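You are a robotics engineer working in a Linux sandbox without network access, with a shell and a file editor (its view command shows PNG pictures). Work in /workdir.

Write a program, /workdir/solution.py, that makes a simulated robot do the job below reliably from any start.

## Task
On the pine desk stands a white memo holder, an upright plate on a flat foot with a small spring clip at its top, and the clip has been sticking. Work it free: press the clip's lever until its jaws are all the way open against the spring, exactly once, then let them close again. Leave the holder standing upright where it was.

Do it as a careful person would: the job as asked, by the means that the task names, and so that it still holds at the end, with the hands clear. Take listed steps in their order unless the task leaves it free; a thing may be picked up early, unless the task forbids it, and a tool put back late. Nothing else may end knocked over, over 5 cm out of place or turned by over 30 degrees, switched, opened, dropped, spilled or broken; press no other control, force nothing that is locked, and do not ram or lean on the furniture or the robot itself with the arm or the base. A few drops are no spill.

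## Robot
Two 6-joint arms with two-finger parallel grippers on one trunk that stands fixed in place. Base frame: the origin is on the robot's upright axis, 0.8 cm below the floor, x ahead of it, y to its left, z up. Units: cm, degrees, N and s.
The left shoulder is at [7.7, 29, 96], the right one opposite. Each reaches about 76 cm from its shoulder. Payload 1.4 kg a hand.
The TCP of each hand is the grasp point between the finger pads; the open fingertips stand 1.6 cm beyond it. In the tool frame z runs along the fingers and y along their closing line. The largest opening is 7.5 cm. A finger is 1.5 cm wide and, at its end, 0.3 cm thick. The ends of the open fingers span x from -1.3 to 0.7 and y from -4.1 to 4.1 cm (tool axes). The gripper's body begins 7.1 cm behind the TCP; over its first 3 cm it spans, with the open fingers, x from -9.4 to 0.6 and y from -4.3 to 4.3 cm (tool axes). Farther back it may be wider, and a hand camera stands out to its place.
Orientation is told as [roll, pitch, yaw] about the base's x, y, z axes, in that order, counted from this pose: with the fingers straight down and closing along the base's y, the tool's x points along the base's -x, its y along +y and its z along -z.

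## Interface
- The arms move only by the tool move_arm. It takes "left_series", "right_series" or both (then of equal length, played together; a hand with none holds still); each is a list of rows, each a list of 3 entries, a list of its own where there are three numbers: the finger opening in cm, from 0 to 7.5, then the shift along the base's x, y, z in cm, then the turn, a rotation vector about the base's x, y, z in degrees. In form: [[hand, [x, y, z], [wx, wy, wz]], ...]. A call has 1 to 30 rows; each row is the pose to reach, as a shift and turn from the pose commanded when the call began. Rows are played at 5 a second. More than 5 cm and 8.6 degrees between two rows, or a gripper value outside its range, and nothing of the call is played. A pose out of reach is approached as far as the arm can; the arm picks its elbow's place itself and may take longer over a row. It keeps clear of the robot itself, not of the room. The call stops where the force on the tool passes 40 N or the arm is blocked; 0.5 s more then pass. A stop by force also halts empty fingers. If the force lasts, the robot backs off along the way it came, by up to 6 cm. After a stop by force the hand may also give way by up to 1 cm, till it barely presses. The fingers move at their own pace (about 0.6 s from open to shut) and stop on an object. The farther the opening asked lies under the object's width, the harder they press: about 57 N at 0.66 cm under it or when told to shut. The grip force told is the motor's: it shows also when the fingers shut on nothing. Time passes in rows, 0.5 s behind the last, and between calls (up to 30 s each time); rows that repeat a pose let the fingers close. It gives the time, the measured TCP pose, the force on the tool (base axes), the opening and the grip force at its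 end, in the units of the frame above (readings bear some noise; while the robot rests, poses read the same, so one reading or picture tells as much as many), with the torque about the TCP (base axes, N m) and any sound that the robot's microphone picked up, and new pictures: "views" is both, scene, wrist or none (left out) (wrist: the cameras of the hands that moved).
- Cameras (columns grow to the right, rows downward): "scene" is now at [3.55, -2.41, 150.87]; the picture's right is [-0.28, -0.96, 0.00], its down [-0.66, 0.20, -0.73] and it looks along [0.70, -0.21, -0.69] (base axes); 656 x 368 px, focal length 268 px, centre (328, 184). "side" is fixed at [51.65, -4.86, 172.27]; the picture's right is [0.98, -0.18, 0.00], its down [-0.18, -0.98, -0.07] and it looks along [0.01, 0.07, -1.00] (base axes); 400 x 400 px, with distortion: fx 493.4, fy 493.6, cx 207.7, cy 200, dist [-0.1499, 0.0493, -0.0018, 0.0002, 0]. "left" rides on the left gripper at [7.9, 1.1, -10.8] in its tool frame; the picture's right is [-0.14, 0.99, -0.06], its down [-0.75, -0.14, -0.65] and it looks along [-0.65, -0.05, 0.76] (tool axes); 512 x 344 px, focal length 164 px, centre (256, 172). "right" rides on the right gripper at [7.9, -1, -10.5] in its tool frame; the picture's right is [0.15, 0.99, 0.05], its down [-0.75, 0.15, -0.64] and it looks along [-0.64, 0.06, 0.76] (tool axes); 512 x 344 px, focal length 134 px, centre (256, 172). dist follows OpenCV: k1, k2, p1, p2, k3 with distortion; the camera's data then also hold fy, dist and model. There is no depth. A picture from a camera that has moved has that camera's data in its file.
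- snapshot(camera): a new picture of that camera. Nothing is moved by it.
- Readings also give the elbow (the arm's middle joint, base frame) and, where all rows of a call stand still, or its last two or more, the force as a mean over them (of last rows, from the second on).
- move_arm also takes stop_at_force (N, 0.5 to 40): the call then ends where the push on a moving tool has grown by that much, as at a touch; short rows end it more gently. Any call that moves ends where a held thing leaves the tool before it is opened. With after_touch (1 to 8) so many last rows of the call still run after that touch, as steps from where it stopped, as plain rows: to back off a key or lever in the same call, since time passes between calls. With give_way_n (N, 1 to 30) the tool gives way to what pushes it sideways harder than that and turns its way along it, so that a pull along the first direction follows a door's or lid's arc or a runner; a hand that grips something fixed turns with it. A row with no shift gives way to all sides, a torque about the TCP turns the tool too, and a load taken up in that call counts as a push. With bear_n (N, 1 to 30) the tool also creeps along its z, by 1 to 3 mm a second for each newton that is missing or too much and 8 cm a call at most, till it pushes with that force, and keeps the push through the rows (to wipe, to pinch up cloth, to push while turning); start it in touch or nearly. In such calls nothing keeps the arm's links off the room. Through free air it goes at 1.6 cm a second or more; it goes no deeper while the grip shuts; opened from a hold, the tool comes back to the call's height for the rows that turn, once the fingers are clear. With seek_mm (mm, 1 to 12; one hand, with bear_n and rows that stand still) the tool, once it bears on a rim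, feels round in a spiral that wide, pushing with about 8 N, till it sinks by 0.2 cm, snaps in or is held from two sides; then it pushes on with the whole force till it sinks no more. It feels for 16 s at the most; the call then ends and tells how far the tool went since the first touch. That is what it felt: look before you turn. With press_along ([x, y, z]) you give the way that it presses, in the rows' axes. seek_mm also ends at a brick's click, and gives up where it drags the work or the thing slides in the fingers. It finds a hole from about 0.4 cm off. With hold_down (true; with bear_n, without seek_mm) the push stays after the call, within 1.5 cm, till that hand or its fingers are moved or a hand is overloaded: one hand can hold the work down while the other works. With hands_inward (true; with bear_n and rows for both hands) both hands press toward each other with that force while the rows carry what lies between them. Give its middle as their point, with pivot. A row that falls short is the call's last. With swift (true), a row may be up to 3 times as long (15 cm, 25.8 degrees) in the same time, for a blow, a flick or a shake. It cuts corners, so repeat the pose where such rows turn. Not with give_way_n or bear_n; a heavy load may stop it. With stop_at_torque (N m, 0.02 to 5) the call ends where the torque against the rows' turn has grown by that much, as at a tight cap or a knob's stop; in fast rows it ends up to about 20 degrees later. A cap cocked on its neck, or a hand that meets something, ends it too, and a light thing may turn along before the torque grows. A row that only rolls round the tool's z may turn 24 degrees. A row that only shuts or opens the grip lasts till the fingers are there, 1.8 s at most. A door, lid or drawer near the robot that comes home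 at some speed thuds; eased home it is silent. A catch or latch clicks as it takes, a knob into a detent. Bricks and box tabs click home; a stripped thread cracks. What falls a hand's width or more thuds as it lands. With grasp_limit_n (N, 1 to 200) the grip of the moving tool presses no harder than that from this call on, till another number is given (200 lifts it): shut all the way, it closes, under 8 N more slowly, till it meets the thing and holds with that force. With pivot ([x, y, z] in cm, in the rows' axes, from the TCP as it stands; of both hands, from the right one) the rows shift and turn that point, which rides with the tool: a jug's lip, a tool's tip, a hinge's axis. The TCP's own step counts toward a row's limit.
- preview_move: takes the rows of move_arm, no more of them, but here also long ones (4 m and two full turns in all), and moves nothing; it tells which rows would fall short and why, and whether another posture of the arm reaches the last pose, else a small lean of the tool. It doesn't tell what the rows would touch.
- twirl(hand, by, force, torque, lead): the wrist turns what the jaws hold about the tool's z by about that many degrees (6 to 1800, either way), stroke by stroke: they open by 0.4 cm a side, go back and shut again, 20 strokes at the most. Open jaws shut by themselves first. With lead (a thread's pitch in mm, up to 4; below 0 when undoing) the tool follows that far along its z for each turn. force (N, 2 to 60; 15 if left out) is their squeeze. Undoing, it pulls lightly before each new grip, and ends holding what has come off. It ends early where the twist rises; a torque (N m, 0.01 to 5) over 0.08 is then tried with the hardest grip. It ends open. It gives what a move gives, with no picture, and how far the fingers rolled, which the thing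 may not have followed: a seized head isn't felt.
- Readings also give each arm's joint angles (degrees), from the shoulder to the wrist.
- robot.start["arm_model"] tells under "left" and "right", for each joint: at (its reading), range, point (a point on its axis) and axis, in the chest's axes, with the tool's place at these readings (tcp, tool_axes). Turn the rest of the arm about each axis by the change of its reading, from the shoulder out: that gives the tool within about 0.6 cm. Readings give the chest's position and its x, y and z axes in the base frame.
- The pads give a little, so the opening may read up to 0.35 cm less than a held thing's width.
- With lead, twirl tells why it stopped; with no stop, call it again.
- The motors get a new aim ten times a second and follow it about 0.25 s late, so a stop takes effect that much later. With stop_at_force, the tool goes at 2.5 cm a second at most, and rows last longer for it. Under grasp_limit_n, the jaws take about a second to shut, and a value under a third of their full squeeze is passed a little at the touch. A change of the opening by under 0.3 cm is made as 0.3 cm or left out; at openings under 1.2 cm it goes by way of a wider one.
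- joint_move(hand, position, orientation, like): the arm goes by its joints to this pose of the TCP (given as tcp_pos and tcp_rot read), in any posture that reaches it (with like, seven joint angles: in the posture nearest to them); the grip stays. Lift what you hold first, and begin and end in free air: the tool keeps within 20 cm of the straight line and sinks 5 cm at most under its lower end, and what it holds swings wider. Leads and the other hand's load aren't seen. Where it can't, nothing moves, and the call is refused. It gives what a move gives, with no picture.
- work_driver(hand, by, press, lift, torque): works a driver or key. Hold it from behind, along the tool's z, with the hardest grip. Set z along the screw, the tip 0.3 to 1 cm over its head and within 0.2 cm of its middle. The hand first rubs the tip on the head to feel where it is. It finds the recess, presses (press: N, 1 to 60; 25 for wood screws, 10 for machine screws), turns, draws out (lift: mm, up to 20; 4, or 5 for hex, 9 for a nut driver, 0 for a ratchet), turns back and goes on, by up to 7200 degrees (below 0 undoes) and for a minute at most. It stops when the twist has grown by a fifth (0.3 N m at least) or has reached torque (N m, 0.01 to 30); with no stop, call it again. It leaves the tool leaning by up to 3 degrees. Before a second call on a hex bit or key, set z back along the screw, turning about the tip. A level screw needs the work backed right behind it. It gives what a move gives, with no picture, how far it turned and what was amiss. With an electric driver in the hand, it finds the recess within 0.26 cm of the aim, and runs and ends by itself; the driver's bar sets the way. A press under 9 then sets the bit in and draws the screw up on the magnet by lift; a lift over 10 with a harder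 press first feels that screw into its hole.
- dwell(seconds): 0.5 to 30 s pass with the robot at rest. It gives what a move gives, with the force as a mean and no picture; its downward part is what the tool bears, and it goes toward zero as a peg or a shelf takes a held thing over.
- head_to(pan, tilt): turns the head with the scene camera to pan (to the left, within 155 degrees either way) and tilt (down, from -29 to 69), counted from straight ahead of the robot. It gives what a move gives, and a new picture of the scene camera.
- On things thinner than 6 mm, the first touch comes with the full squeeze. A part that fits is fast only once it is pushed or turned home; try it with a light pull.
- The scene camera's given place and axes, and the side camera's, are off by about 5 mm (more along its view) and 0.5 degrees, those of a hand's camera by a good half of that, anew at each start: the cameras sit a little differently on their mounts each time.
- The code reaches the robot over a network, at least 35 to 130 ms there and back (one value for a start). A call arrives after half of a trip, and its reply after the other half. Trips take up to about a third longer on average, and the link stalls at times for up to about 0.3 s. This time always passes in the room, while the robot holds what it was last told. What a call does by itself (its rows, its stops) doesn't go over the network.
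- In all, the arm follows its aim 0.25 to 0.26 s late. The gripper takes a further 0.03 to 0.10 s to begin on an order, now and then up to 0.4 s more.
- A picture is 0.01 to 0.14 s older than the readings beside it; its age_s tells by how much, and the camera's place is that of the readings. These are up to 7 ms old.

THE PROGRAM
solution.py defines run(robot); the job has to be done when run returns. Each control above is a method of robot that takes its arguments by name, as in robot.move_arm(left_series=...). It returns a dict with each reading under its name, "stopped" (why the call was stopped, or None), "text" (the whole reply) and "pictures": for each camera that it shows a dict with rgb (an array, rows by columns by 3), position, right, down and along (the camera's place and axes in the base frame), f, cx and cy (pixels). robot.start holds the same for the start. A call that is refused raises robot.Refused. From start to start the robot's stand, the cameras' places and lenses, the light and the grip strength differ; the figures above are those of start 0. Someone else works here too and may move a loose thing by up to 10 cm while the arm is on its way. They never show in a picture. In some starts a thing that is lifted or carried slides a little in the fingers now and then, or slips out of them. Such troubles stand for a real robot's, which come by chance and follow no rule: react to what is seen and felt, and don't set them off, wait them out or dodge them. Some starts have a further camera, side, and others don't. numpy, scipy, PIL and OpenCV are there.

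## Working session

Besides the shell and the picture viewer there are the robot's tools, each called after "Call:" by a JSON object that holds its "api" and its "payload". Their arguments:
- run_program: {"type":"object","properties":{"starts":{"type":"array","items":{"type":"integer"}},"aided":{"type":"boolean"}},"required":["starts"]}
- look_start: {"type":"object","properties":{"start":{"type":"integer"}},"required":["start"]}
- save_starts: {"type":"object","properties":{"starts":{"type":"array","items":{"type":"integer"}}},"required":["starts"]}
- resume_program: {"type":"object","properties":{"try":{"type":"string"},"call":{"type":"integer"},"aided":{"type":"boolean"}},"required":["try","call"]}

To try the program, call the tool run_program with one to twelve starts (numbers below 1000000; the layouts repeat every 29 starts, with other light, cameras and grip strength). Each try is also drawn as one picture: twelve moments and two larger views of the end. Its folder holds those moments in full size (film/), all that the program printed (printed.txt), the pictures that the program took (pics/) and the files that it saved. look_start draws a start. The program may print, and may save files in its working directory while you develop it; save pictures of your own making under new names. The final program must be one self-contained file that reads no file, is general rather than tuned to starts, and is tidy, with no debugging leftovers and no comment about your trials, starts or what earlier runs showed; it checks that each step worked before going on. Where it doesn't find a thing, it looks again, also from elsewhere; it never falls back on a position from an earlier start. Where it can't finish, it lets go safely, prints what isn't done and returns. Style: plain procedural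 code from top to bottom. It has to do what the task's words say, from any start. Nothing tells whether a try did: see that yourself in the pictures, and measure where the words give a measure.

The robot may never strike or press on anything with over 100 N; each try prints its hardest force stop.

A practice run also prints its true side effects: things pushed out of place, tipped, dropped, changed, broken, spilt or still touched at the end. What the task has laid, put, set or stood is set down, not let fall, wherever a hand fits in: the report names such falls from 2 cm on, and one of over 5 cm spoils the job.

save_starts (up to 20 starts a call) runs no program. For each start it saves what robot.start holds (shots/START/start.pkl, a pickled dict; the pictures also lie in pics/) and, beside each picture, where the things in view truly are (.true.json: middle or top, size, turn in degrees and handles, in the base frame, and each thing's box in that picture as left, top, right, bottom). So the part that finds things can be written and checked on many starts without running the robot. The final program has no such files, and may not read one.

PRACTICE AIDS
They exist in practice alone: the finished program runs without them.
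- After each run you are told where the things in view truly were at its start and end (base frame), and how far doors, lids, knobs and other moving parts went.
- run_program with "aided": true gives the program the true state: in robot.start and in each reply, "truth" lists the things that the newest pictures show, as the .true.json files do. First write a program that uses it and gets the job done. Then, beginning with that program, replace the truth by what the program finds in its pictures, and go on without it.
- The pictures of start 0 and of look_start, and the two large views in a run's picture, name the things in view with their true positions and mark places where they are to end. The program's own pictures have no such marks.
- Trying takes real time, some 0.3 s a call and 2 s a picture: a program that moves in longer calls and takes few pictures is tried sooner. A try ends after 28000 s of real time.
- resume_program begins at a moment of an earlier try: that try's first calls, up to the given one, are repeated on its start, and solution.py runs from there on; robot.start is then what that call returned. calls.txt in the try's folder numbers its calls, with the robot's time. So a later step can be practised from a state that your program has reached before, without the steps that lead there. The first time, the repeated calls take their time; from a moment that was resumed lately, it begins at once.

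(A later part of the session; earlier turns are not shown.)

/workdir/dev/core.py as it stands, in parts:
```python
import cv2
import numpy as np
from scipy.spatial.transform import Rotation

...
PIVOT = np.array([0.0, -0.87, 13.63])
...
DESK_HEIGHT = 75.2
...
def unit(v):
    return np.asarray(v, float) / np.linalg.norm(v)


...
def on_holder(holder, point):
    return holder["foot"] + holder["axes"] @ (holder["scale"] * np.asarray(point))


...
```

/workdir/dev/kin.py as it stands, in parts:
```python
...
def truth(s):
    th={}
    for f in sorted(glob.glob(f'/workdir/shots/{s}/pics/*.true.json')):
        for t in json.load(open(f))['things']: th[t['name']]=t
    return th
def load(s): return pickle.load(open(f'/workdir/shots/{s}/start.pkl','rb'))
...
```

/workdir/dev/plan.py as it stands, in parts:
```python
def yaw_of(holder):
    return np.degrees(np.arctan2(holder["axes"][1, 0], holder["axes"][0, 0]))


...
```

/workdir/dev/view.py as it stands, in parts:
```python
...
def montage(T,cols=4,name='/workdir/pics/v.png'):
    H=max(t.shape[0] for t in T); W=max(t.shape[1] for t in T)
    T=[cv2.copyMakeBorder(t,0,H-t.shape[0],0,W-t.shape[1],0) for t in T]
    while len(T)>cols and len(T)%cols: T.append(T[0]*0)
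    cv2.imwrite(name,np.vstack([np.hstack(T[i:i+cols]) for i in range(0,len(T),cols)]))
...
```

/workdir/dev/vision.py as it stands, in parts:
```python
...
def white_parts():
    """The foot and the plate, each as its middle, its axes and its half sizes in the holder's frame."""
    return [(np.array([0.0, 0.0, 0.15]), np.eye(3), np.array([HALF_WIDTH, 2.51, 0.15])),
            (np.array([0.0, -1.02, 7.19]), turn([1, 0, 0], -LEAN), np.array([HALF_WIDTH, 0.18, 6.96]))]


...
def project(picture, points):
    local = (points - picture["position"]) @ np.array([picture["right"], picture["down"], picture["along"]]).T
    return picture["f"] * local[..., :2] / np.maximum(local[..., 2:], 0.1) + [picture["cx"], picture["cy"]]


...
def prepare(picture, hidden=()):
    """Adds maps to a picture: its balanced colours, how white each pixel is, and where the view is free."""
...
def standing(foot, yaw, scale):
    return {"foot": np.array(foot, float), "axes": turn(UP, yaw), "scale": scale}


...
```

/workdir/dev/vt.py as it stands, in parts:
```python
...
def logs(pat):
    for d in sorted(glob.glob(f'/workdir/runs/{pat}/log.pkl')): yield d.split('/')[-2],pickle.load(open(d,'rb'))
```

```bash
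cd /workdir/dev; cat plan.py; cat vision.py
```

```text
def yaw_of(holder):
    return np.degrees(np.arctan2(holder["axes"][1, 0], holder["axes"][0, 0]))


def skewed_grip_pose(holder, hand, grip, skew):
    return grip_pose(turned(holder, skew, grip_pose(holder, hand, grip)[0]), hand, grip)


def wrist_gap(rig, holder, angles, force):
    """The distance between the wrists' aims while the hands push against each other with this force."""
    wrists = []
    for sign, (hand, q) in zip((-1, 1), angles.items()):
        push = sign * force * press_line(holder)
        p, r = forward(rig, hand, q + yield_under(rig, hand, q, on_holder(holder, PRESS_POINT), push))[:2]
        wrists.append(p + r @ WRIST)
    return np.linalg.norm(wrists[0] - wrists[1])


def work_place(rig, holder, hand, grip):
    """The least turn and pull of the held holder that leave the other hand reach and room to press the lever."""
    options = []
    for pull in (0, 2, 4, 6):
        for degrees in range(-90, 91, 5):
            place, spare = [turned(holder, degrees - extra, shift=np.array([-pull, 0, 0])) for extra in (0, 4 * SIDE[hand])]
            holding = inverse(rig, hand, *grip_pose(place, hand, grip))
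            if holding is None or inverse(rig, hand, *grip_pose(spare, hand, grip), holding) is None:
                continue
            for slant in (30, 25, 20, 15):
                pressing = inverse(rig, OTHER[hand], *press_pose(place, OTHER[hand], slant + 8, 2.5))
                if pressing is not None:
                    pressing = inverse(rig, OTHER[hand], *press_pose(place, OTHER[hand], slant, 1.5), pressing)
                if pressing is not None:
                    gap = wrist_gap(rig, place, {hand: holding, OTHER[hand]: pressing}, 20.0)
                    options.append((abs(degrees) + 12 * pull + 15 * max(0, 19 - gap), degrees, pull, slant, gap))
                    break
        if options and min(options)[0] < 12 * (pull + 2):
            break
    return min(options)[1:] if options else None


def choose_grip(rig, holder):
    """The hand, the grip and the least skew against the plate with which its edge can be reached."""
    for skew in range(0, 41, 2):
        for grip in GRIPS:
            for hand in SIDE:
                if inverse(rig, hand, *skewed_grip_pose(holder, hand, grip, SIDE[hand] * skew)) is not None:
                    return hand, grip, SIDE[hand] * skew
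    return None


def look_pose(rig, holder, hand):
    """Joint angles that hold the hand's camera above and beside the holder, clear of its top."""
    for distance, pitch in ((11, 50), (14, 46), (17, 42), (21, 38), (26, 34)):
        for aside in (25, 10, 40, -15, 55):
            toward = turn(UP, SIDE[hand] * aside) @ holder["axes"][:, 0] * SIDE[hand]
            rot = axes_from(heading(toward, pitch), np.cross(UP, toward))
            angles = inverse(rig, hand, holder["foot"] + 21 * UP - distance * heading(toward, 0), rot)
            if angles is not None:
                return angles
    return None


def standoff(rig, holder, hand, grip, skew, back, up):
    """Joint angles for the open hand, drawn back from its grip and raised."""
    for extra in range(0, 31, 3):
        position, rot = skewed_grip_pose(holder, hand, grip, skew + SIDE[hand] * extra)
        angles = inverse(rig, hand, position - back * heading(rot[:, 2], 0) + up * UP, rot)
        if angles is not None:
            return angles
    raise Failed("the holder's edge is out of reach")


# ---------------------------------------------------------------- seeing the holder

BOX_EDGES = [(a, (a + 1) % 3, (a + 2) % 3, s, t) for a in range(3) for s in (-1, 1) for t in (-1, 1)]
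DIRECTIONS = 16


def white_parts():
    """The foot and the plate, each as its middle, its axes and its half sizes in the holder's frame."""
    return [(np.array([0.0, 0.0, 0.15]), np.eye(3), np.array([HALF_WIDTH, 2.51, 0.15])),
            (np.array([0.0, -1.02, 7.19]), turn([1, 0, 0], -LEAN), np.array([HALF_WIDTH, 0.18, 6.96]))]


def lever_part(opened):
    axes = turn([1, 0, 0], LEAN - opened)
    return PIVOT + 0.55 * axes[:, 2], axes, np.array([1.8, 0.06, 2.05])


def project(picture, points):
    local = (points - picture["position"]) @ np.array([picture["right"], picture["down"], picture["along"]]).T
    return picture["f"] * local[..., :2] / np.maximum(local[..., 2:], 0.1) + [picture["cx"], picture["cy"]]


def placed(holder, points):
    return holder["foot"] + holder["scale"] * points @ holder["axes"].T


def in_line_with(part, eye, points):
    middle, axes, half = part
    origin, rays = (eye - middle) @ axes, (points - eye) @ axes + 1e-9
    near, far = (-half - origin) / rays, (half - origin) / rays
    return np.minimum(near, far).max(axis=1) < np.maximum(near, far).min(axis=1)


def outline(picture, holder, parts, covers, spacing):
    """Points on the visible rim of the parts: in the holder's frame, in the picture, and their outward normals."""
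    eye = (picture["position"] - holder["foot"]) @ holder["axes"] / holder["scale"]
    found = []
    for part in parts:
        middle, axes, half = part
        seen_from, rim = (eye - middle) @ axes, []
        for a, b, c, s, t in BOX_EDGES:
            if (s * seen_from[b] > half[b]) != (t * seen_from[c] > half[c]):
                count = max(1, round(2 * half[a] / spacing))
                edge = np.zeros((count, 3, 3))
                edge[:, :2, a] = ((np.arange(count) + 0.5) / count * 2 - 1)[:, None] * half[a] + [0, 0.05]
                edge[:, :2, b], edge[:, :2, c] = s * half[b], t * half[c]
                rim.append(edge)
        rim = middle + np.concatenate(rim) @ axes.T
        for other in parts + covers:
            if other is not part:
                rim = rim[~in_line_with(other, eye, rim[:, 0])]
        found.append(rim)
    rim = np.concatenate(found)
    pixels = project(picture, placed(holder, rim))
    normals = (pixels[:, 1] - pixels[:, 0])[:, ::-1] * [1, -1]
    lengths = np.linalg.norm(normals, axis=1) + 1e-9
    normals *= (np.sign(((pixels[:, 0] - pixels[:, 2]) * normals).sum(axis=1)) / lengths)[:, None]
    keep = lengths > 0.25 * np.median(lengths)
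    return rim[keep, 0], pixels[keep, 0], normals[keep]


def sample(image, pixels):
    flat = pixels.reshape(-1, pixels.shape[-2], 2).astype(np.float32)
    values = cv2.remap(image, flat[..., 0], flat[..., 1], cv2.INTER_LINEAR, borderMode=cv2.BORDER_CONSTANT)
    return values.reshape(pixels.shape[:-1] + image.shape[2:])


def prepare(picture, hidden=()):
    """Adds maps to a picture: its balanced colours, how white each pixel is, and where the view is free."""
    view = dict(picture, position=np.array(picture["position"], float))
    rgb = cv2.GaussianBlur(picture["rgb"].astype(np.float32), (0, 0), 0.6) + 4
    light = rgb.mean(axis=2)
    pale = (light > np.percentile(light, 55)) & (np.ptp(rgb, axis=2) < 0.3 * light)
    rgb = rgb / np.median(rgb[pale] if pale.sum() > 100 else rgb.reshape(-1, 3), axis=0)
    light = rgb.mean(axis=2)
    view["colour"] = np.log(rgb + 0.1)
    view["white"] = np.clip((0.42 - np.ptp(rgb, axis=2) / light) / 0.2, 0, 1) * np.clip((light - 0.3) / 0.2, 0, 1)
    free = np.pad(np.ones(np.array(light.shape) - 4, np.uint8), 2)
    for points in hidden:
        cv2.fillConvexPoly(free, cv2.convexHull(np.round(project(view, points)).astype(np.int32)), 0)
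    view["free"] = cv2.erode(free, np.ones((5, 5))).astype(np.float32)
    return view


def edge_strength(inner, outer):
    step = np.linalg.norm(inner - outer, axis=-1)
    return step / (step + 0.2)


def rim_maps(view):
    """For each outward direction, how much each pixel looks like the rim of a white thing."""
    grid = np.dstack(np.meshgrid(np.arange(view["white"].shape[1]), np.arange(view["white"].shape[0])))
    maps = []
    for angle in np.arange(DIRECTIONS) * 2 * np.pi / DIRECTIONS:
        normal = 1.1 * np.array([np.cos(angle), np.sin(angle)])
        strength = edge_strength(sample(view["colour"], grid - normal), sample(view["colour"], grid + normal))
        maps.append((strength, sample(view["white"], grid - normal)))
    return [(0.25 + view["free"] * ((strength - 0.5 * maps[(i + DIRECTIONS // 4) % DIRECTIONS][0]) * white - 0.25))
            for i, (strength, white) in enumerate(maps)]


def search(view, guesses, radius, spacing):
    """Slides the outline of each guess over the picture; gives the best score and the holder at that place."""
    if "rims" not in view:
        view["rims"] = rim_maps(view)
    margin = radius + 60
    rims = [np.pad(cv2.GaussianBlur(rim, (0, 0), 0.8), margin, constant_values=0.2) for rim in view["rims"]]
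    highest = np.array(view["white"].shape[::-1]) + 2 * margin - 2 * radius - 1
    best, size = (-1.0, None), 2 * radius + 1
    for guess in guesses:
        _, pixels, normals = outline(view, guess, white_parts(), [lever_part(0)], spacing)
        corners = np.clip(np.round(pixels).astype(int) + margin - radius, 0, highest)
        kinds = np.round(np.arctan2(normals[:, 1], normals[:, 0]) * DIRECTIONS / (2 * np.pi)).astype(int) % DIRECTIONS
        scores = sum(rims[kind][y:y + size, x:x + size] for kind, (x, y) in zip(kinds, corners)) / len(kinds)
        if scores.max() > best[0]:
            best = scores.max(), guess, np.array(np.unravel_index(scores.argmax(), scores.shape))[::-1] - radius
    score, guess, shift = best
    depth = (on_holder(guess, [0, 0, 7]) - view["position"]) @ view["along"]
    return score, dict(guess, foot=guess["foot"] + shift @ np.array([view["right"], view["down"]]) * depth / view["f"])


def varied(holder, change):
    """The holder shifted (cm), turned about its middle (degrees) and scaled (a share) by seven numbers."""
    rot = Rotation.from_rotvec(change[3:6], degrees=True).as_matrix()
    middle = on_holder(holder, [0, 0, 7])
    return {"foot": middle + rot @ (holder["foot"] - middle) + change[:3], "axes": rot @ holder["axes"],
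            "scale": holder["scale"] * (1 + change[6])}


def find_edges(view, pixels, normals, reach, white=True):
    """How far along its normal each rim point's edge lies, and how clear that edge is."""
    offsets = np.arange(-reach - 1, reach + 1.01, 0.25)
    line = pixels[:, None] + offsets[:, None] * normals[:, None]
    colour = sum(sample(view["colour"], line + side * normals[:, None, ::-1] * [1, -1]) for side in (-1, 0, 1)) / 3
    steps = np.linalg.norm(colour[:, 6:] - colour[:, :-6], axis=2)
    middle = steps[:, 1:-1]
    peaks = (middle >= steps[:, :-2]) & (middle > steps[:, 2:])
    merit = peaks * middle / (middle + 0.1) * (sample(view["free"], line[:, 4:-4]) > 0.5)
    if white:
        merit *= sample(view["white"], line[:, 4:-4] - 1.5 * normals[:, None])
    best = (merit * np.exp(-0.5 * (offsets[4:-4] / reach) ** 2)).argmax(axis=1)
    rows = np.arange(len(pixels))
    before, at, after = steps[rows, best], steps[rows, best + 1], steps[rows, best + 2]
    fine = np.clip((after - before) / (2 * (2 * at - before - after) + 1e-6), -0.5, 0.5)
    return offsets[4:-4][best] + 0.25 * fine, merit[rows, best]


def refine(view, holder, expected, spreads, spacing=0.4):
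    """Fits the outline to the picture's edges, within the spreads of what is expected; gives the share that fits."""
    change = np.r_[on_holder(holder, [0, 0, 7]) - on_holder(expected, [0, 0, 7]),
                   turn_between(expected["axes"], holder["axes"]), holder["scale"] / expected["scale"] - 1]
    for reach in (4, 4, 3, 3, 2, 2, 1.5, 1.5, 1.5):
        holder = varied(expected, change)
        points, pixels, normals = outline(view, holder, white_parts(), [lever_part(0)], spacing)
        offsets, merit = find_edges(view, pixels, normals, reach)
        slopes = np.array([((project(view, placed(varied(expected, change + 0.01 * nudge), points)) - pixels) * normals)
                           .sum(axis=1) / 0.01 for nudge in np.diag(spreads)]).T
        step = np.zeros(7)
        for _ in range(3):
            weights = merit ** 2 / (1 + ((offsets - slopes @ step) / (0.35 * reach)) ** 2) ** 2
            step = np.linalg.solve(slopes.T @ (weights[:, None] * slopes) + np.eye(7),
                                   slopes.T @ (weights * offsets) - change / spreads)
        change = change + step * spreads
    visible = sample(view["free"], pixels[None])[0] > 0.5
    fitting = (np.abs(offsets) < 0.8) & (merit > 0.3)
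    return fitting[visible].sum() / max(visible.sum(), 30), varied(expected, change)


def hand_shapes(rig, hand):
    """The corners of the two fingers and of the gripper's body, in the base frame."""
    position, rot = tool_pose(rig, hand)
    gap = rig["reply"][hand + "_grip_width"] / 2
    finger = np.array([[x, gap + y, z] for x, z, thickness in
                       ((0.4, 1.7, 0.35), (-0.9, 1.7, 0.35), (1.0, -3.5, 2.2), (1.0, -6.5, 2.6), (-6.5, -6.5, 2.6))
                       for y in (0, thickness)])
    body = np.array([[x, y, z] for x in (-9.4, 1.0) for y in (-4.6, 4.6) for z in (-6.5, -12.0)])
    return [position + shape @ rot.T for shape in (finger, finger * [1, -1, 1], body)]


def standing(foot, yaw, scale):
    return {"foot": np.array(foot, float), "axes": turn(UP, yaw), "scale": scale}


def find_on_desk(picture):
    """Looks for the holder all over the desk in a picture of the head's camera; gives the share that fits too."""
    view = prepare(picture)
    _, rough = search(view, [standing([x, y, DESK_HEIGHT], yaw, 1.0) for x in range(48, 89, 10)
                             for y in range(-30, 31, 10) for yaw in range(-130, 51, 15)], 20, 1.0)
    results = []
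    for _ in range(2):
        ray = rough["foot"] - view["position"]
        foot = view["position"] + ray * (DESK_HEIGHT - view["position"][2]) / ray[2]
        _, rough = search(view, [standing(foot, yaw_of(rough) + extra, scale)
                                 for extra in range(-20, 21, 4) for scale in (0.92, 0.96, 1.0, 1.04, 1.08)], 4, 0.6)
    ray = rough["foot"] - view["position"]
    foot = view["position"] + ray * (DESK_HEIGHT - view["position"][2]) / ray[2]
    rough = standing(foot, yaw_of(rough), rough["scale"])
    return refine(view, rough, rough, np.array([2, 2, 0.01, 0.01, 0.01, 8, 0.05]), 0.6)


def find_near(view, expected, shift, twist, scale_spread):
    """Fits the holder in a picture of a hand's camera, given how far off (cm, degrees) it may be from the expected."""
    sight = on_holder(expected, [0, 0, 7]) - view["position"]
    distance = np.linalg.norm(sight)
    spreads = np.array([shift, shift, shift, 0.6 * twist, 0.6 * twist, twist, scale_spread])
    guesses = [varied(expected, np.r_[unit(sight) * deeper, unit(sight) * roll + UP * yaw, 0])
               for deeper in np.linspace(-1.5, 1.5, 7) * shift for roll in np.linspace(-1.2, 1.2, 5) * twist
               for yaw in np.linspace(-1.5, 1.5, 5) * twist]
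    _, rough = search(view, guesses, int(3 + 2.5 * shift * view["f"] / distance), 0.8)
    return refine(view, rough, expected, spreads)
```

```bash
cd /workdir/dev; cat vt.py; echo ------; cat vt1.py; echo ------; cat vt2.py; echo -----; cat view.py; echo -----; cat mock.py; echo ------; cat e8.py; echo -----; cat e6.py
```

```text
import pickle,glob,sys,time,types,json
import kin, view as V
exec(open('core.py').read()+open('plan.py').read()+open('vision.py').read())
np.set_printoptions(suppress=True,linewidth=170,precision=2)
def draw(pic,hs,size=300,label='',opened=0,pad=12):
    pic=dict(pic,position=np.array(pic['position']))
    P=np.vstack([outline(pic,h,white_parts()+[lever_part(0)],[],0.5)[1] for h in hs[-1:]]); c=(P.min(0)+P.max(0))/2; r=np.ptp(P,axis=0).max()/2+pad; s=size/(2*r)
    M=np.array([[s,0,size/2-s*c[0]],[0,s,size/2-s*c[1]]]); im=cv2.warpAffine((255*(pic['rgb'][...,::-1]/255.)**0.8).astype('u1'),M,(size,size),flags=cv2.INTER_CUBIC)
    for h,col in zip(hs[::-1],((0,255,0),(255,0,255))):
        for pts,cc in ((outline(pic,h,white_parts(),[lever_part(opened)],0.6)[1],col),(outline(pic,h,[lever_part(opened)],[],0.6)[1],(255,255,0) if col[0]==0 else col)):
            for p in pts: cv2.circle(im,tuple(np.round((M@[*p,1])*8).astype(int).tolist()),8,cc,-1,cv2.LINE_AA,3)
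    im=np.ascontiguousarray(V.upright(pic,im)); cv2.putText(im,label,(4,14),0,0.45,(0,255,255),1); return im
def thing(r,name):
    for t in r.get('truth',[]) or []:
        if t['name']==name: return t
def logs(pat):
    for d in sorted(glob.glob(f'/workdir/runs/{pat}/log.pkl')): yield d.split('/')[-2],pickle.load(open(d,'rb'))
------
from vt import *
T=[]
for name,L in list(logs('017*'))+list(logs('011*')):
    r=L[0]; pic=r['pictures']['scene']; t=time.time(); fit,h=find_on_desk(pic); j=thing(r,'memo holder jaw'); ax=-unit(j['axis']); H=[thing(x,'memo holder') for x in L if thing(x,'memo holder')][0]
    print(name,round(fit,2),on_holder(h,PIVOT)-j['pivot'],round(yaw_of(h)-np.degrees(np.arctan2(ax[1],ax[0])),1),round(h['scale'],3),round(H['size'][2]/14.09,3),H['foot_top_z'][0],round(time.time()-t,1))
    T.append(draw(pic,[h],label=name,pad=6))
V.montage(T,5)
------
from vt import *
T=[]
for name,L in list(logs('017_start3[03]'))+list(logs('017_start27')):
    r=L[0]; pic=r['pictures']['scene']; v=prepare(pic); j=thing(r,'memo holder jaw'); c=project(v,np.array(j['pivot'])-6*UP).astype(int)
    sl=np.s_[c[1]-50:c[1]+50,c[0]-60:c[0]+60]; rgb=np.exp(v['colour'])-0.1
    wood=(rgb[...,0]-rgb[...,2])/rgb.mean(2)
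    for im in (pic['rgb'][...,::-1][sl],np.dstack([v['white'][sl]*255]*3),np.dstack([np.clip(wood[sl],0,1)*255]*3)):
        T.append(cv2.resize(im.astype('u1'),None,fx=3.5,fy=3.5,interpolation=cv2.INTER_NEAREST))
    print(name,np.percentile(wood[sl],[10,50,90]))
V.montage(T,3)
-----
import sys,pickle,cv2,numpy as np
def upright(c,im):
    u=np.array([c['right'][2],c['down'][2]])
    if abs(u[0])>abs(u[1]): return cv2.rotate(im,cv2.ROTATE_90_COUNTERCLOCKWISE if u[0]>0 else cv2.ROTATE_90_CLOCKWISE)
    return cv2.rotate(im,cv2.ROTATE_180) if u[1]>0 else im
def montage(T,cols=4,name='/workdir/pics/v.png'):
    H=max(t.shape[0] for t in T); W=max(t.shape[1] for t in T)
    T=[cv2.copyMakeBorder(t,0,H-t.shape[0],0,W-t.shape[1],0) for t in T]
    while len(T)>cols and len(T)%cols: T.append(T[0]*0)
    cv2.imwrite(name,np.vstack([np.hstack(T[i:i+cols]) for i in range(0,len(T),cols)]))
if __name__=='__main__':
    T=[]; box=[int(a) for a in sys.argv[1].split(',')]
    for spec in sys.argv[2:]:
        d,idx=spec.split(':'); L=pickle.load(open(f'/workdir/runs/{d}/log.pkl','rb'))
        for i in map(int,idx.split(',')):
            for k,c in L[i]['pictures'].items():
                im=upright(c,(255*(c['rgb'][box[1]:box[3],box[0]:box[2],::-1]/255.)**0.8).astype('u1'))
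                s=400/max(im.shape[:2]); im=cv2.resize(im,None,fx=s,fy=s,interpolation=cv2.INTER_CUBIC); cv2.putText(im,f"{i} {L[i].get('tag')}",(5,20),0,0.6,(0,255,255),2); T.append(im)
    montage(T)
-----
import sys,runpy,copy,os
import kin, core
from core import *
class Mock:
    class Refused(Exception): pass
    def __init__(s,n):
        s.start=kin.load(n); s.start['truth']=list(kin.truth(n).values()); s.rig=make_rig(s); s.q=dict(s.rig['aim']); s.g={'left':7.5,'right':7.5}; s.n=0; s.rows=0
    def reply(s,cams=()):
        r={k:v for k,v in s.start.items() if k not in('pictures','arm_model')}; r['pictures']={c:s.start['pictures'][c] for c in cams}; s.n+=1
        for h in SIDE:
            p,R=forward(s.rig,h,s.q[h])[:2]; r[h+'_tcp_pos']=p.round(2).tolist(); r[h+'_tcp_rot']=Rotation.from_matrix(R@TOOL_DOWN).as_euler('xyz',degrees=True).tolist()
            r[h+'_joint angles']=np.insert(s.q[h],2,0).tolist(); r[h+'_grip_width']=max(s.g[h],.31); r[h+'_mean force']=[0,0,0]
        return r
    def move_arm(s,left_series=None,right_series=None,**kw):
        for h,rows in (('left',left_series),('right',right_series)):
            if rows is None: continue
            assert 1<=len(rows)<=30; s.rows+=len(rows); p0,R0=forward(s.rig,h,s.q[h])[:2]; pp,RR=p0,R0
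            for g,d,w in rows:
                p=p0+d; R=Rotation.from_rotvec(w,degrees=True).as_matrix()@R0
                assert np.linalg.norm(p-pp)<5 and np.linalg.norm(turn_between(RR,R))<8.6,'row too long'
                q=inverse(s.rig,h,p,R,s.q[h])
                if q is None: print('short',h,p.round(1))
                else: s.q[h]=q
                pp,RR=p,R; s.g[h]=g
        return s.reply()
    def snapshot(s,camera): return s.reply([camera])
    def preview_move(s,**kw): return s.reply()
    def head_to(s,pan,tilt): return s.reply(['scene'])
if __name__=='__main__':
    os.chdir('/tmp')
    for n in map(int,sys.argv[1:]):
        m=Mock(n); runpy.run_path('/workdir/solution.py')['run'](m); print('ok',n,m.n,'calls',m.rows,'rows')
------
import pickle
READY=np.array([0.,-18,122,32,76,-14])
def thing(r,name):
    for t in r.get('truth',[]) or []:
        if t['name']==name: return t
def true_holder(r,k=None):
    H=thing(r,'memo holder'); j=thing(r,'memo holder jaw')
    if k is None: k=H['size'][2]/14.09 if H else (j['pivot'][2]-75.1)/13.63
    ax=-unit(j['axis']); ax=unit(ax*[1,1,0]); A=np.column_stack([ax,np.cross(UP,ax),UP])
    return dict(foot=j['pivot']-k*A@PIVOT,axes=A,scale=k)
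def reach(rig,hand,pose):
    q=inverse(rig,hand,*pose,guess=measured(rig,hand))
    if q is None: q=inverse(rig,hand,*pose)
    if q is None: raise Failed('out of reach')
    return q
def run(robot):
    rig=make_rig(robot); log=[]
    try: job(rig,log)
    except Failed as e: print('FAILED',e)
    pickle.dump(log,open('log.pkl','wb'))
def job(rig,log):
    robot=rig['robot']
    def rec(tag,cam,verbose=False):
        r=dict(robot.snapshot(camera=cam)); r['tag']=tag; r['last']={k:v for k,v in rig['reply'].items() if k!='pictures'}; r['guess']=cur[0]; r['hand']=cur[1]; log.append(r); return r
    cur=[None,None]
    move(rig,{h:[READY] for h in SIDE},step=3.8)
    r=rec('head','scene'); H=thing(robot.start,'memo holder')
    if not thing(r,'memo holder jaw'): r=robot.start
    h=true_holder(r,H and H['size'][2]/14.09); k=h['scale']
    A,grip,skew=choose_grip(rig,h); B=OTHER[A]; cur=[h,A]
    rig['grip'][B]=0.0
    move(rig,{A:[look_pose(rig,h,A)],B:[READY]}); r=rec('A1',A); rec('B0',B)
    if thing(r,'memo holder jaw'):
        h2=true_holder(r,k)
        if np.linalg.norm(h2['foot']-h['foot'])>0.3: print('moved at A1',h2['foot']-h['foot']); h=h2; A2,grip,skew=choose_grip(rig,h); cur[0]=h
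    p,R=skewed_grip_pose(h,A,grip,skew); zh=unit(R[:,2]*[1,1,0])
    move(rig,{A:[standoff(rig,h,A,grip,skew,8,7),standoff(rig,h,A,grip,skew,6,2.5)]}); r=rec('A2',A)
    if thing(r,'memo holder jaw') and np.linalg.norm(true_holder(r,k)['foot']-h['foot'])>0.3: print('moved at A2',true_holder(r,k)['foot']-h['foot']); return
    p=p+0.5*UP-0.5*zh
    q=reach(rig,A,(p,R)); move(rig,{A:[q]},step=1.5); settle(rig,A,q,rounds=2); rec('A3',A)
    set_grip(rig,A,2.0); set_grip(rig,A,0.0)
    held=turned(h,skew,grip_pose(h,A,grip)[0]); h=dict(h,foot=h['foot']+0.5*UP-0.5*zh); held['foot']=held['foot']+0.5*UP-0.5*zh
    deg,pull,slant,gap=work_place(rig,h,A,grip); shift=np.array([-pull,0,0]); n=max(1,int(abs(deg-skew)/5))
    route=[reach(rig,A,grip_pose(turned(held,(deg-skew)*t,shift=t*(h['foot']+shift-held['foot'])),A,grip)) for t in np.linspace(0,1,n+1)]
    bias=rig['aim'][A]-route[0]
    down=lambda x:yield_under(rig,A,x,forward(rig,A,x)[0],-2.0*UP)
    move(rig,{A:[x+bias+down(x) for x in route]},step=1.5)
    w=turned(h,deg,shift=shift-0.5*UP); cur[0]=w
    p,R=press_pose(w,B,slant,-7)
    move(rig,{B:[reach(rig,B,(p+5*UP-3*R[:,2],R)),reach(rig,B,(p,R))]}); r=rec('B1',B)
    H=thing(r,'memo holder'); print(A,grip[0],skew,deg,rig['reply'][A+'_grip_width'],H and (H['tilt'],(np.array(H['centre'][:2])-w['foot'][:2]).round(1).tolist(),round(H['yaw']-yaw_of(w))))
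    q=reach(rig,B,press_pose(w,B,slant,-3)); move(rig,{B:[q]},step=1.5); rec('B2',B)
    move(rig,{B:[reach(rig,B,(p,R)),reach(rig,B,(p+5*UP-3*R[:,2],R)),READY]},step=3.8)
    move(rig,{A:[x+bias+down(x) for x in route[::-1]]+[route[0]+bias]},step=1.5)
    for g in (1.5,2.5,4,7.5): set_grip(rig,A,g)
    p,R=tool_pose(rig,A); zh=unit(R[:,2]*[1,1,0])
    move(rig,{A:[standoff(rig,h,A,grip,skew,4,3),standoff(rig,h,A,grip,skew,8,8),READY]},step=3.8)
-----
import pickle
READY=np.array([0.,-18,122,32,76,-14])
def thing(r,name):
    for t in r.get('truth',[]) or []:
        if t['name']==name: return t
def true_holder(r,k=None):
    H=thing(r,'memo holder'); j=thing(r,'memo holder jaw')
    if k is None: k=H['size'][2]/14.09 if H else (j['pivot'][2]-75.1)/13.63
    ax=-unit(j['axis']); ax=unit(ax*[1,1,0]); A=np.column_stack([ax,np.cross(UP,ax),UP])
    return dict(foot=j['pivot']-k*A@PIVOT,axes=A,scale=k)
def reach(rig,hand,pose):
    q=inverse(rig,hand,*pose,guess=measured(rig,hand))
    if q is None: q=inverse(rig,hand,*pose)
    if q is None: raise Failed('out of reach')
    return q
def run(robot):
    rig=make_rig(robot); log=[]
    try: job(rig,log)
    except Failed as e: print('FAILED',e)
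    pickle.dump(log,open('log.pkl','wb'))
def job(rig,log):
    robot=rig['robot']
    def rec(tag,cam,verbose=False):
        r=robot.snapshot(camera=cam); r=dict(r); r['tag']=tag; r['aim']={h:q.copy() for h,q in rig['aim'].items()}; r['last']={k:v for k,v in rig['reply'].items() if k!='pictures'}; log.append(r); return r
    move(rig,{h:[READY] for h in SIDE},step=3.8)
    r=rec('head','scene'); print([t['name'] for t in r['truth'] if 'memo' in t['name']],len(r['truth'])); H=thing(robot.start,'memo holder')
    h=true_holder(r,H and H['size'][2]/14.09); k=h['scale']
    A,grip,skew=choose_grip(rig,h); B=OTHER[A]
    print(A,grip,skew,work_place(rig,h,A,grip))
    p,R=skewed_grip_pose(h,A,grip,skew); zh=unit(R[:,2]*[1,1,0]); front=-h['axes'][:,1]
    move(rig,{A:[reach(rig,A,(p-10*zh+8*UP+5*front,R))]}); r=rec('A1',A)
    r=rec('head2','scene'); h=true_holder(r,k)
    A2,grip,skew=choose_grip(rig,h)
    p,R=skewed_grip_pose(h,A,grip,skew); zh=unit(R[:,2]*[1,1,0]); front=-h['axes'][:,1]
    move(rig,{A:[reach(rig,A,(p-5*zh+4*UP,R))]}); rec('A2',A)
    q=reach(rig,A,(p,R)); move(rig,{A:[q]},step=1.5); settle(rig,A,q); rec('A3',A)
    set_grip(rig,A,2.0); set_grip(rig,A,0.0); rec('A4',A)
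    held=turned(h,skew,grip_pose(h,A,grip)[0])
    deg,shift=work_place(rig,h,A,grip); n=max(1,int(abs(deg-skew)/5))
    route=[reach(rig,A,grip_pose(turned(held,(deg-skew)*t,shift=t*(h['foot']+shift-held['foot'])),A,grip)) for t in np.linspace(0,1,n+1)]
    bias=rig['aim'][A]-route[0]
    move(rig,{A:[x+bias for x in route[1:]]},step=1.5); settle(rig,A,route[-1])
    r=rec('head3','scene'); print('width',rig['reply'][A+'_grip_width'],rig['reply'][A+'_grasp_force'],thing(r,'memo holder'))
    w=turned(h,deg,shift=shift)
    rig['grip'][B]=0.0
    p,R=press_pose(w,B,-8)
    move(rig,{B:[reach(rig,B,(p+4*UP-3*R[:,2],R)),reach(rig,B,(p,R))]}); r=rec('B1',B)
    w=true_holder(r,k)
    q=reach(rig,B,press_pose(w,B,-3)); move(rig,{B:[q]},step=1.5); settle(rig,B,q); rec('B2',B)
    q=reach(rig,B,press_pose(w,B,-1)); move(rig,{B:[q]},step=1); settle(rig,B,q); rec('B3',B)
    push=press_line(w); point=on_holder(w,PRESS_POINT)
    qA=measured(rig,A); aimA=rig['aim'][A].copy(); biasB=rig['aim'][B]-q
    pA0,RA0=tool_pose(rig,A); pB0,RB0=tool_pose(rig,B); side=np.cross(UP,unit(push*[1,1,0])); T=np.array([push,side,np.cross(push,side)])
    for F,adv in ((0,0.2),(2,0.5),(4,0.8),(6,1.1),(8,1.2),(10,1.2),(12,1.2),(15,1.2),(18,1.2),(9,1.2),(0,0),(0,-2)):
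        q=reach(rig,B,press_pose(w,B,adv))
        move(rig,{A:[aimA+yield_under(rig,A,qA,point,-F*push)],B:[q+biasB+yield_under(rig,B,q,point,F*push)]},step=0.7,rest=3)
        r=rec(('P',F),B); j=thing(r,'memo holder jaw'); H=thing(r,'memo holder'); pA,RA=tool_pose(rig,A); pB,RB=tool_pose(rig,B)
        print(F,'jaw',j and j['now'],'tilt',H and H['tilt'],'A',(T@(pA-pA0)).round(1),turn_between(RA0,RA).round(),'B',(T@(pB-pB0)).round(1),'F',(T@rig['reply'][A+'_mean force']).round(),(T@rig['reply'][B+'_mean force']).round(),rig['reply'][A+'_grip_width'])
    move(rig,{B:[reach(rig,B,press_pose(w,B,-9)),READY]})
    n=max(1,int(abs(deg)/5)); route=[]
    for t in np.linspace(1,0,n+1):
        x=inverse(rig,A,*grip_pose(turned(h,deg*t,shift=t*shift),A,grip),guess=qA)
        if x is None: break
        route.append(x)
    move(rig,{A:[x+bias for x in route]},step=1.5); settle(rig,A,route[-1])
    for g in (1.5,2.5,4,7.5): set_grip(rig,A,g)
    rec('A5',A)
    p,R=tool_pose(rig,A); zh=unit(R[:,2]*[1,1,0])
    move(rig,{A:[reach(rig,A,(p-5*zh+4*UP,R)),reach(rig,A,(p-10*zh+8*UP,R)),READY]})
    rec('end','scene')
```

```bash
cd /workdir/dev; cat kin.py; cat > vt3.py <<'E'
from vt import *
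T=[]
for name,L in list(logs('017_start3[03]')):
    r=L[0]; pic=r['pictures']['scene']; T.append(pic['rgb'][...,::-1].copy()); print({k:v for k,v in pic.items() if k!='rgb'})
V.montage(T,2)
E
python vt3.py
```

```text
from base import *
import json,glob
def truth(s):
    th={}
    for f in sorted(glob.glob(f'/workdir/shots/{s}/pics/*.true.json')):
        for t in json.load(open(f))['things']: th[t['name']]=t
    return th
def load(s): return pickle.load(open(f'/workdir/shots/{s}/start.pkl','rb'))
J=[0,1,3,4,5,6]
def fk0(m,q,chest=np.array([0,0,96.])):
    R=np.eye(3); t=np.zeros(3); pts=[]
    for k,j in enumerate(J):
        a=np.array(m['axis'][j]); p=np.array(m['point'][j]); pts.append(R@p+t+chest)
        Q=rv(a,q[k]-m['at'][j]); t=R@(p-Q@p)+t; R=R@Q
    return R@np.array(m['tcp'])+t+chest, R@np.array(m['tool_axes']).T, pts
def layouts():
    out={}
    for s in range(29):
        th=truth(s if s not in (22,25) else s+29); j=th['memo holder jaw']
        out[s]=(np.array(j['pivot']),-unit(j['axis']))
    return out
if __name__=='__main__':
    st=load(5); m=st['arm_model']['right']
    for r in pickle.load(open('/workdir/runs/003_start5/log.pkl','rb'))[:3]:
        q=np.array(r['right_joint angles'])[J]; p,R,_=fk(m,q); print(p.round(2),rpy_of(R).round(1),r['right_tcp_pos'],r['right_tcp_rot'])
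    for q3 in (2,5,10,15,20,30,40):
        q=[0,60,q3,0,90,0]; p,R,pts=fk(m,q); print(q3,np.linalg.norm(pts[3]-pts[1]),np.linalg.norm(pts[2]-pts[1]),np.linalg.norm(pts[3]-pts[2]))
    print([x.round(2) for x in pts],p,R.round(3))
{'position': array([  3.36,   0.84, 150.06]), 'right': array([ 0.1 , -0.99,  0.  ]), 'down': array([-0.75, -0.08, -0.65]), 'along': array([ 0.65,  0.07, -0.76]), 'f': 223.9, 'cx': 328.0, 'cy': 184.0, 'age_s': 0.044}
{'position': array([  1.99,  -2.18, 148.48]), 'right': array([-0.31, -0.95,  0.  ]), 'down': array([-0.82,  0.27, -0.5 ]), 'along': array([ 0.47, -0.16, -0.87]), 'f': 252.7, 'cx': 328.0, 'cy': 184.0, 'age_s': 0.041}
```

View /workdir/pics/v.png

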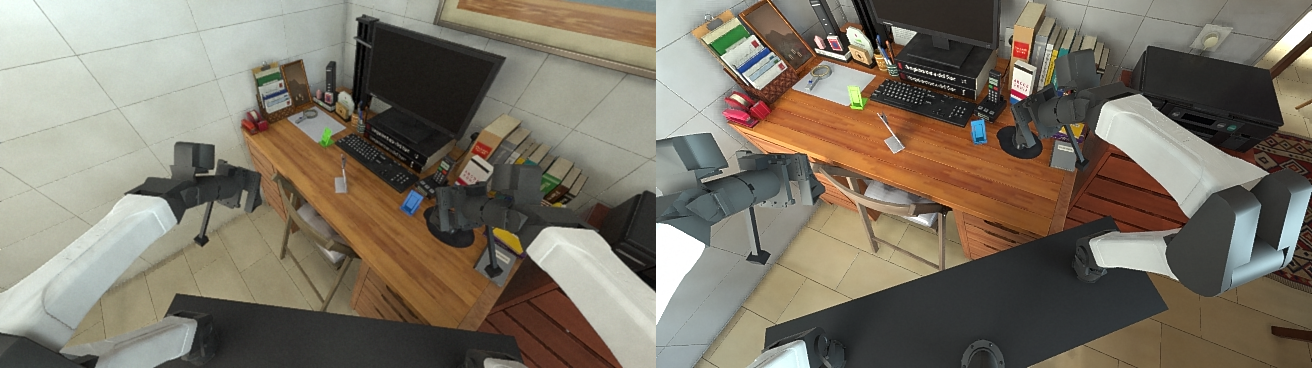

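```bash
cd /workdir/dev; python - <<'E'
s=open('vision.py').read()
a=s.index('def find_on_desk'); b=s.index('def find_near')
new='''def silhouette(view, holder, corner, size):
    """The holder's white shape in a square of the picture, and the zone that takes in a margin around it."""
    image = np.zeros((4 * size, 4 * size), np.uint8)
    for middle, axes, half in white_parts():
        pixels = 4 * (project(view, placed(holder, middle + (BOX_CORNERS * half) @ axes.T)) - corner) + 1.5
        cv2.fillConvexPoly(image, cv2.convexHull(np.round(16 * pixels).astype(np.int32)), 255, shift=4)
    shape = cv2.resize(image, (size, size), interpolation=cv2.INTER_AREA).astype(np.float32) / 255
    return cv2.GaussianBlur(shape, (0, 0), 0.9), cv2.dilate(shape, np.ones((9, 9), np.uint8))


def find_on_desk(picture):
    """Looks for the holder's white shape all over the desk; gives how well it matches (up to 1) and the holder."""
    view, size, radius = prepare(picture), 80, 20
    pale = np.pad(view["pale"], size + radius)
    limit = np.array(view["pale"].shape[::-1])

    def square(holder):
        middle = np.clip(np.round(project(view, on_holder(holder, [0, 0, 7]))).astype(int), 0, limit)
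        return middle - size // 2

    candidates = []
    for x, y, yaw in itertools.product(range(48, 89, 10), range(-30, 31, 10), range(-130, 51, 10)):
        holder = standing([x, y, DESK_HEIGHT], yaw, 1.0)
        corner = square(holder)
        shape, zone = silhouette(view, holder, corner, size)
        left, top = corner + size
        window = pale[top:top + size + 2 * radius, left:left + size + 2 * radius]
        misfit = cv2.matchTemplate(window, shape, cv2.TM_SQDIFF, mask=zone) / max((shape ** 2).sum(), 1.0)
        shift = np.array(cv2.minMaxLoc(misfit)[2]) - radius
        foot = on_level(view, project(view, holder["foot"]) + shift, DESK_HEIGHT)
        candidates.append((misfit.min() + (shape.sum() < 20), *foot[:2], yaw))

    def mismatch(numbers, corner):
        shape, zone = silhouette(view, standing([*numbers[:2], DESK_HEIGHT], *numbers[2:]), corner, size)
        left, top = corner + size + radius
        misfit = (zone * (pale[top:top + size, left:left + size] - shape) ** 2).sum()
        return misfit / max((shape ** 2).sum(), 1.0) + 2 * (numbers[3] - 1) ** 2

    fits = []
    for _, x, y, yaw in sorted(candidates)[:8]:
        first = np.array([x, y, yaw, 1.0])
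        fits.append(minimize(mismatch, first, (square(standing([x, y, DESK_HEIGHT], yaw, 1.0)),), method="Nelder-Mead",
                             options={"initial_simplex": first + np.vstack([np.zeros(4), np.diag([0.7, 0.7, 6, 0.04])]),
                                      "xatol": 0.05, "fatol": 1e-3}))
    best = min(fits, key=lambda fit: fit.fun)
    return 1 - best.fun, standing([*best.x[:2], DESK_HEIGHT], *best.x[2:])


'''
s=s[:a]+new+s[b:]
s=s.replace("DIRECTIONS = 16","BOX_CORNERS = np.array(list(itertools.product((-1, 1), repeat=3)))\nDIRECTIONS = 16")
s=s.replace('''def placed(holder''','''def on_level(picture, pixel, height):
    """The point at this height that a pixel shows."""
    across = (pixel - np.array([picture["cx"], picture["cy"]])) / picture["f"]
    ray = picture["along"] + across @ np.array([picture["right"], picture["down"]])
    return picture["position"] + ray * (height - picture["position"][2]) / ray[2]


def placed(holder''')
s=s.replace('''    free = np.pad(''','''    view["pale"] = np.clip((0.8 - np.ptp(rgb, axis=2) / light) / 0.62, 0, 1) * np.clip((light - 0.25) / 0.2, 0, 1)
    free = np.pad(''')
open('vision.py','w').write(s)
c=open('core.py').read()
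c=c.replace("import cv2\nimport numpy as np\n","import itertools\n\nimport cv2\nimport numpy as np\nfrom scipy.optimize import minimize\n")
open('core.py','w').write(c)
E
python vt1.py
```

```text
017_start17 0.97 [-0.31 -0.52  0.75] 1.3 0.994 0.972 74.7 1.1
017_start27 0.93 [ 0.09 -0.62  0.54] 0.9 1.008 0.972 75.1 1.0
017_start30 0.95 [-1.04  0.03  0.63] -4.4 1.059 1.029 75.0 1.1
017_start32 0.96 [-0.37  0.2   0.21] -1.8 0.962 0.937 75.3 1.1
017_start33 0.91 [-0.87 -0.56  1.53] 2.9 0.963 0.93 74.1 1.1
017_start41 0.96 [-0.96 -1.22  0.59] -0.4 0.939 0.923 74.9 1.1
017_start43 0.96 [-0.91 -0.35  0.89] -0.3 0.946 0.923 74.6 1.1
017_start53 0.96 [-0.49 -0.4   0.44] 1.9 1.03 1.029 74.8 1.1
011_start0 0.98 [ 0.75  0.11 -0.16] -1.6 0.971 0.944 75.8 1.1
011_start5 0.96 [0.84 0.71 0.24] 3.0 0.978 0.93 75.6 1.1
```

View /workdir/pics/v.png

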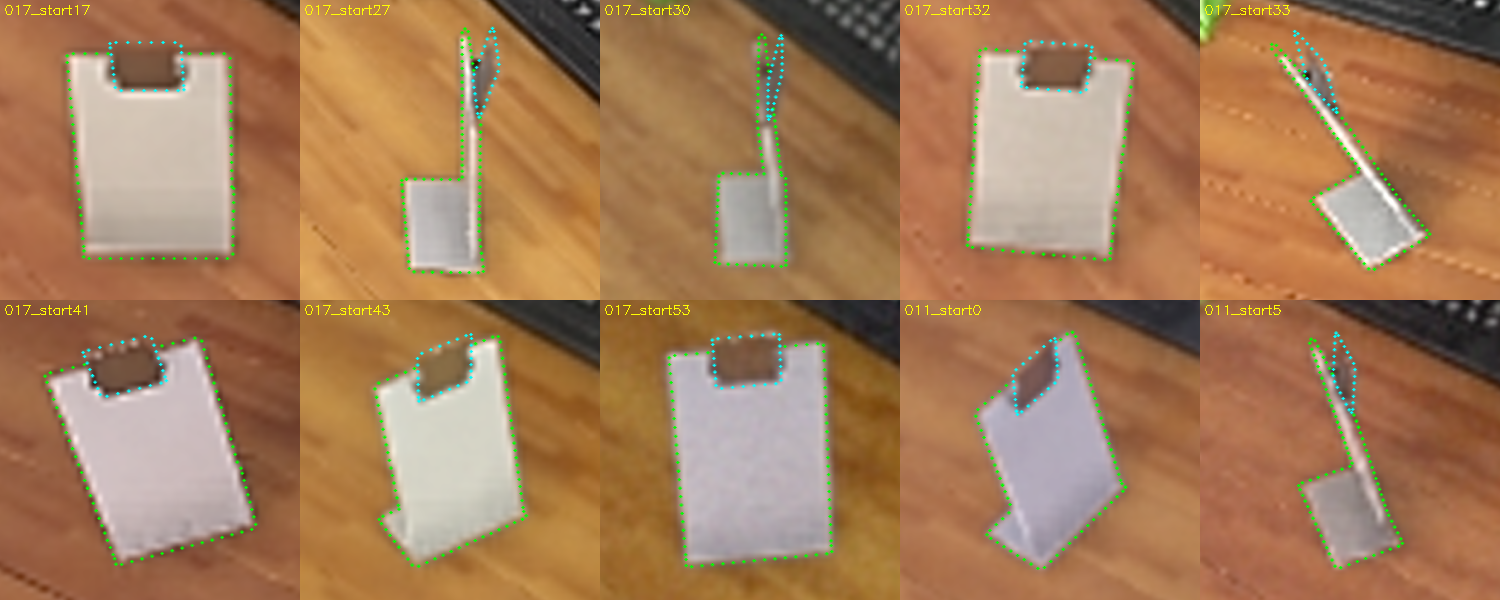

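```bash
cd /workdir/dev; sed -i 's|np.clip((0.8 - np.ptp(rgb, axis=2) / light) / 0.62, 0, 1)|np.clip((0.7 - np.ptp(rgb, axis=2) / light) / 0.56, 0, 1)|' vision.py; python vt1.py; cat > vt4.py <<'E'
from vt import *
import os
for s in sorted(int(x) for x in os.listdir('/workdir/shots')):
    st=kin.load(s); th=kin.truth(s); j=th.get('memo holder jaw'); H=th.get('memo holder')
    fit,h=find_on_desk(st['pictures']['scene'])
    if j is None: print(s,round(fit,2),'no truth'); continue
    ax=-unit(j['axis'])
    print(s,round(fit,2),(on_holder(h,PIVOT)-j['pivot']).round(1),round(yaw_of(h)-np.degrees(np.arctan2(ax[1],ax[0]))),H and round(h['scale']-H['size'][2]/14.09,2),end=' | ')
E
python vt4.py
```

```text
017_start17 0.96 [-0.31 -0.55  0.63] 1.0 0.985 0.972 74.7 1.1
017_start27 0.93 [ 0.1  -0.64  0.32] 0.1 0.992 0.972 75.1 1.1
017_start30 0.97 [-0.9  -0.03  0.31] -2.4 1.035 1.029 75.0 1.1
017_start32 0.95 [-0.31  0.2  -0.02] -1.8 0.945 0.937 75.3 1.1
017_start33 0.9 [-0.91 -0.6   1.32] 1.8 0.948 0.93 74.1 1.1
017_start41 0.94 [-0.97 -1.23  0.38] -0.3 0.923 0.923 74.9 1.1
017_start43 0.95 [-0.85 -0.36  0.7 ] -0.8 0.932 0.923 74.6 1.1
017_start53 0.95 [-0.47 -0.41  0.26] 2.2 1.017 1.029 74.8 1.1
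011_start0 0.98 [ 0.78  0.13 -0.38] -1.8 0.955 0.944 75.8 1.2
011_start5 0.96 [ 0.8   0.67 -0.04] 1.9 0.958 0.93 75.6 1.1
0 0.87 [ 0.8 -0.  -0.1] -4 0.03 | 1 0.8 [ 1.3 -0.4  0.4] -3 None | 2 0.81 [1.  1.  0.6] -4 0.03 | 3 0.97 [-1.1 -0.8  0.1] 0 0.02 | 4 0.87 [-1.3 -1.1  1.8] 1 None | 5 0.96 [0.8 0.7 0.1] 2 0.04 | 6 0.91 [-0.8  0.9  0.2] 0 0.01 | 7 0.97 [-1.2 -0.  -0.1] 0 0.01 | 8 0.98 [-0.3 -0.6  0.3] -1 -0.01 | 9 0.97 [0.  0.2 0.3] -1 0.0 | 10 0.83 [ 1.   0.9 -0.7] -2 None | 11 0.96 [-0.2  0.1 -0.3] 2 -0.02 | 12 0.97 [0.2 0.3 1. ] 0 None | 13 0.92 [ 1.1  0.6 -0.4] 0 0.01 | 14 0.96 [-2.  -0.4  0.7] -2 None | 15 0.96 [-1.6 -0.4  0.6] 0 -0.03 | 16 0.95 [-0.   0.5 -0. ] -2 None | 17 0.87 [-0.2 -0.6  0.4] 0 -0.0 | 18 0.95 [-1.4 -0.5  0.6] -1 -0.01 | 19 0.97 [ 0.9  1.2 -0.3] 0 None | 20 0.92 [ 0.3 -0.1  0.5] -1 0.02 | 21 0.92 [-0.6  0.9  0.2] -2 None | 22 0.88 no truth
23 0.94 [-0.   0.6  1.1] -3 0.04 | 24 0.94 [ 0.2 -0.2  0.3] 2 None | 25 0.97 no truth
26 0.98 [ 2.7 -0.2 -0.7] 0 None | 27 0.9 [ 0.1 -0.6  0.4] 1 None | 28 0.97 [-0.3  0.2 -0.1] -1 None | 29 0.96 [ 0.5  0.5 -0.6] 0 -0.0 | 30 0.78 [-3.9  2.9 -0.1] -91 None | 31 0.89 [-1.7  0.5  0.1] -1 -0.01 | 32 0.95 [-0.3  0.2 -0. ] -2 0.01 | 33 0.9 [-0.9 -0.6  1.4] 2 None | 41 0.94 [-0.9 -1.2  0.3] 0 None | 43 0.94 [-0.8 -0.4  0.6] 0 None | 51 0.94 [ 1.7 -1.  -0.7] 0 -0.01 | 53 0.95 [-0.4 -0.4  0.2] 1 None | 54 0.97 [ 0.6 -0.9 -0.1] 0 -0.0 | 1000 0.94 [-1.2 -0.1  0.4] 0 None | 1001 0.97 [-1.3  0.7  0.8] -1 -0.01 | 5002 0.82 [-0.8  1.1  0.7] 2 None | 77777 0.85 [0.3 0.8 0.2] -3 None | 123456 0.95 [0.9 0.5 0.2] -1 0.03 | 200001 0.96 [ 0.7 -0.4  0.3] 0 -0.01 | 500000 0.96 [ 0.1  0.1 -0.4] 2 None | 654321 0.94 [-0.8  0.4  0.7] -1 None | 888888 0.81 [-0.2  1.1 -0.1] -3 None | 999999 0.97 [0.  0.8 0.4] -1 None | 
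```

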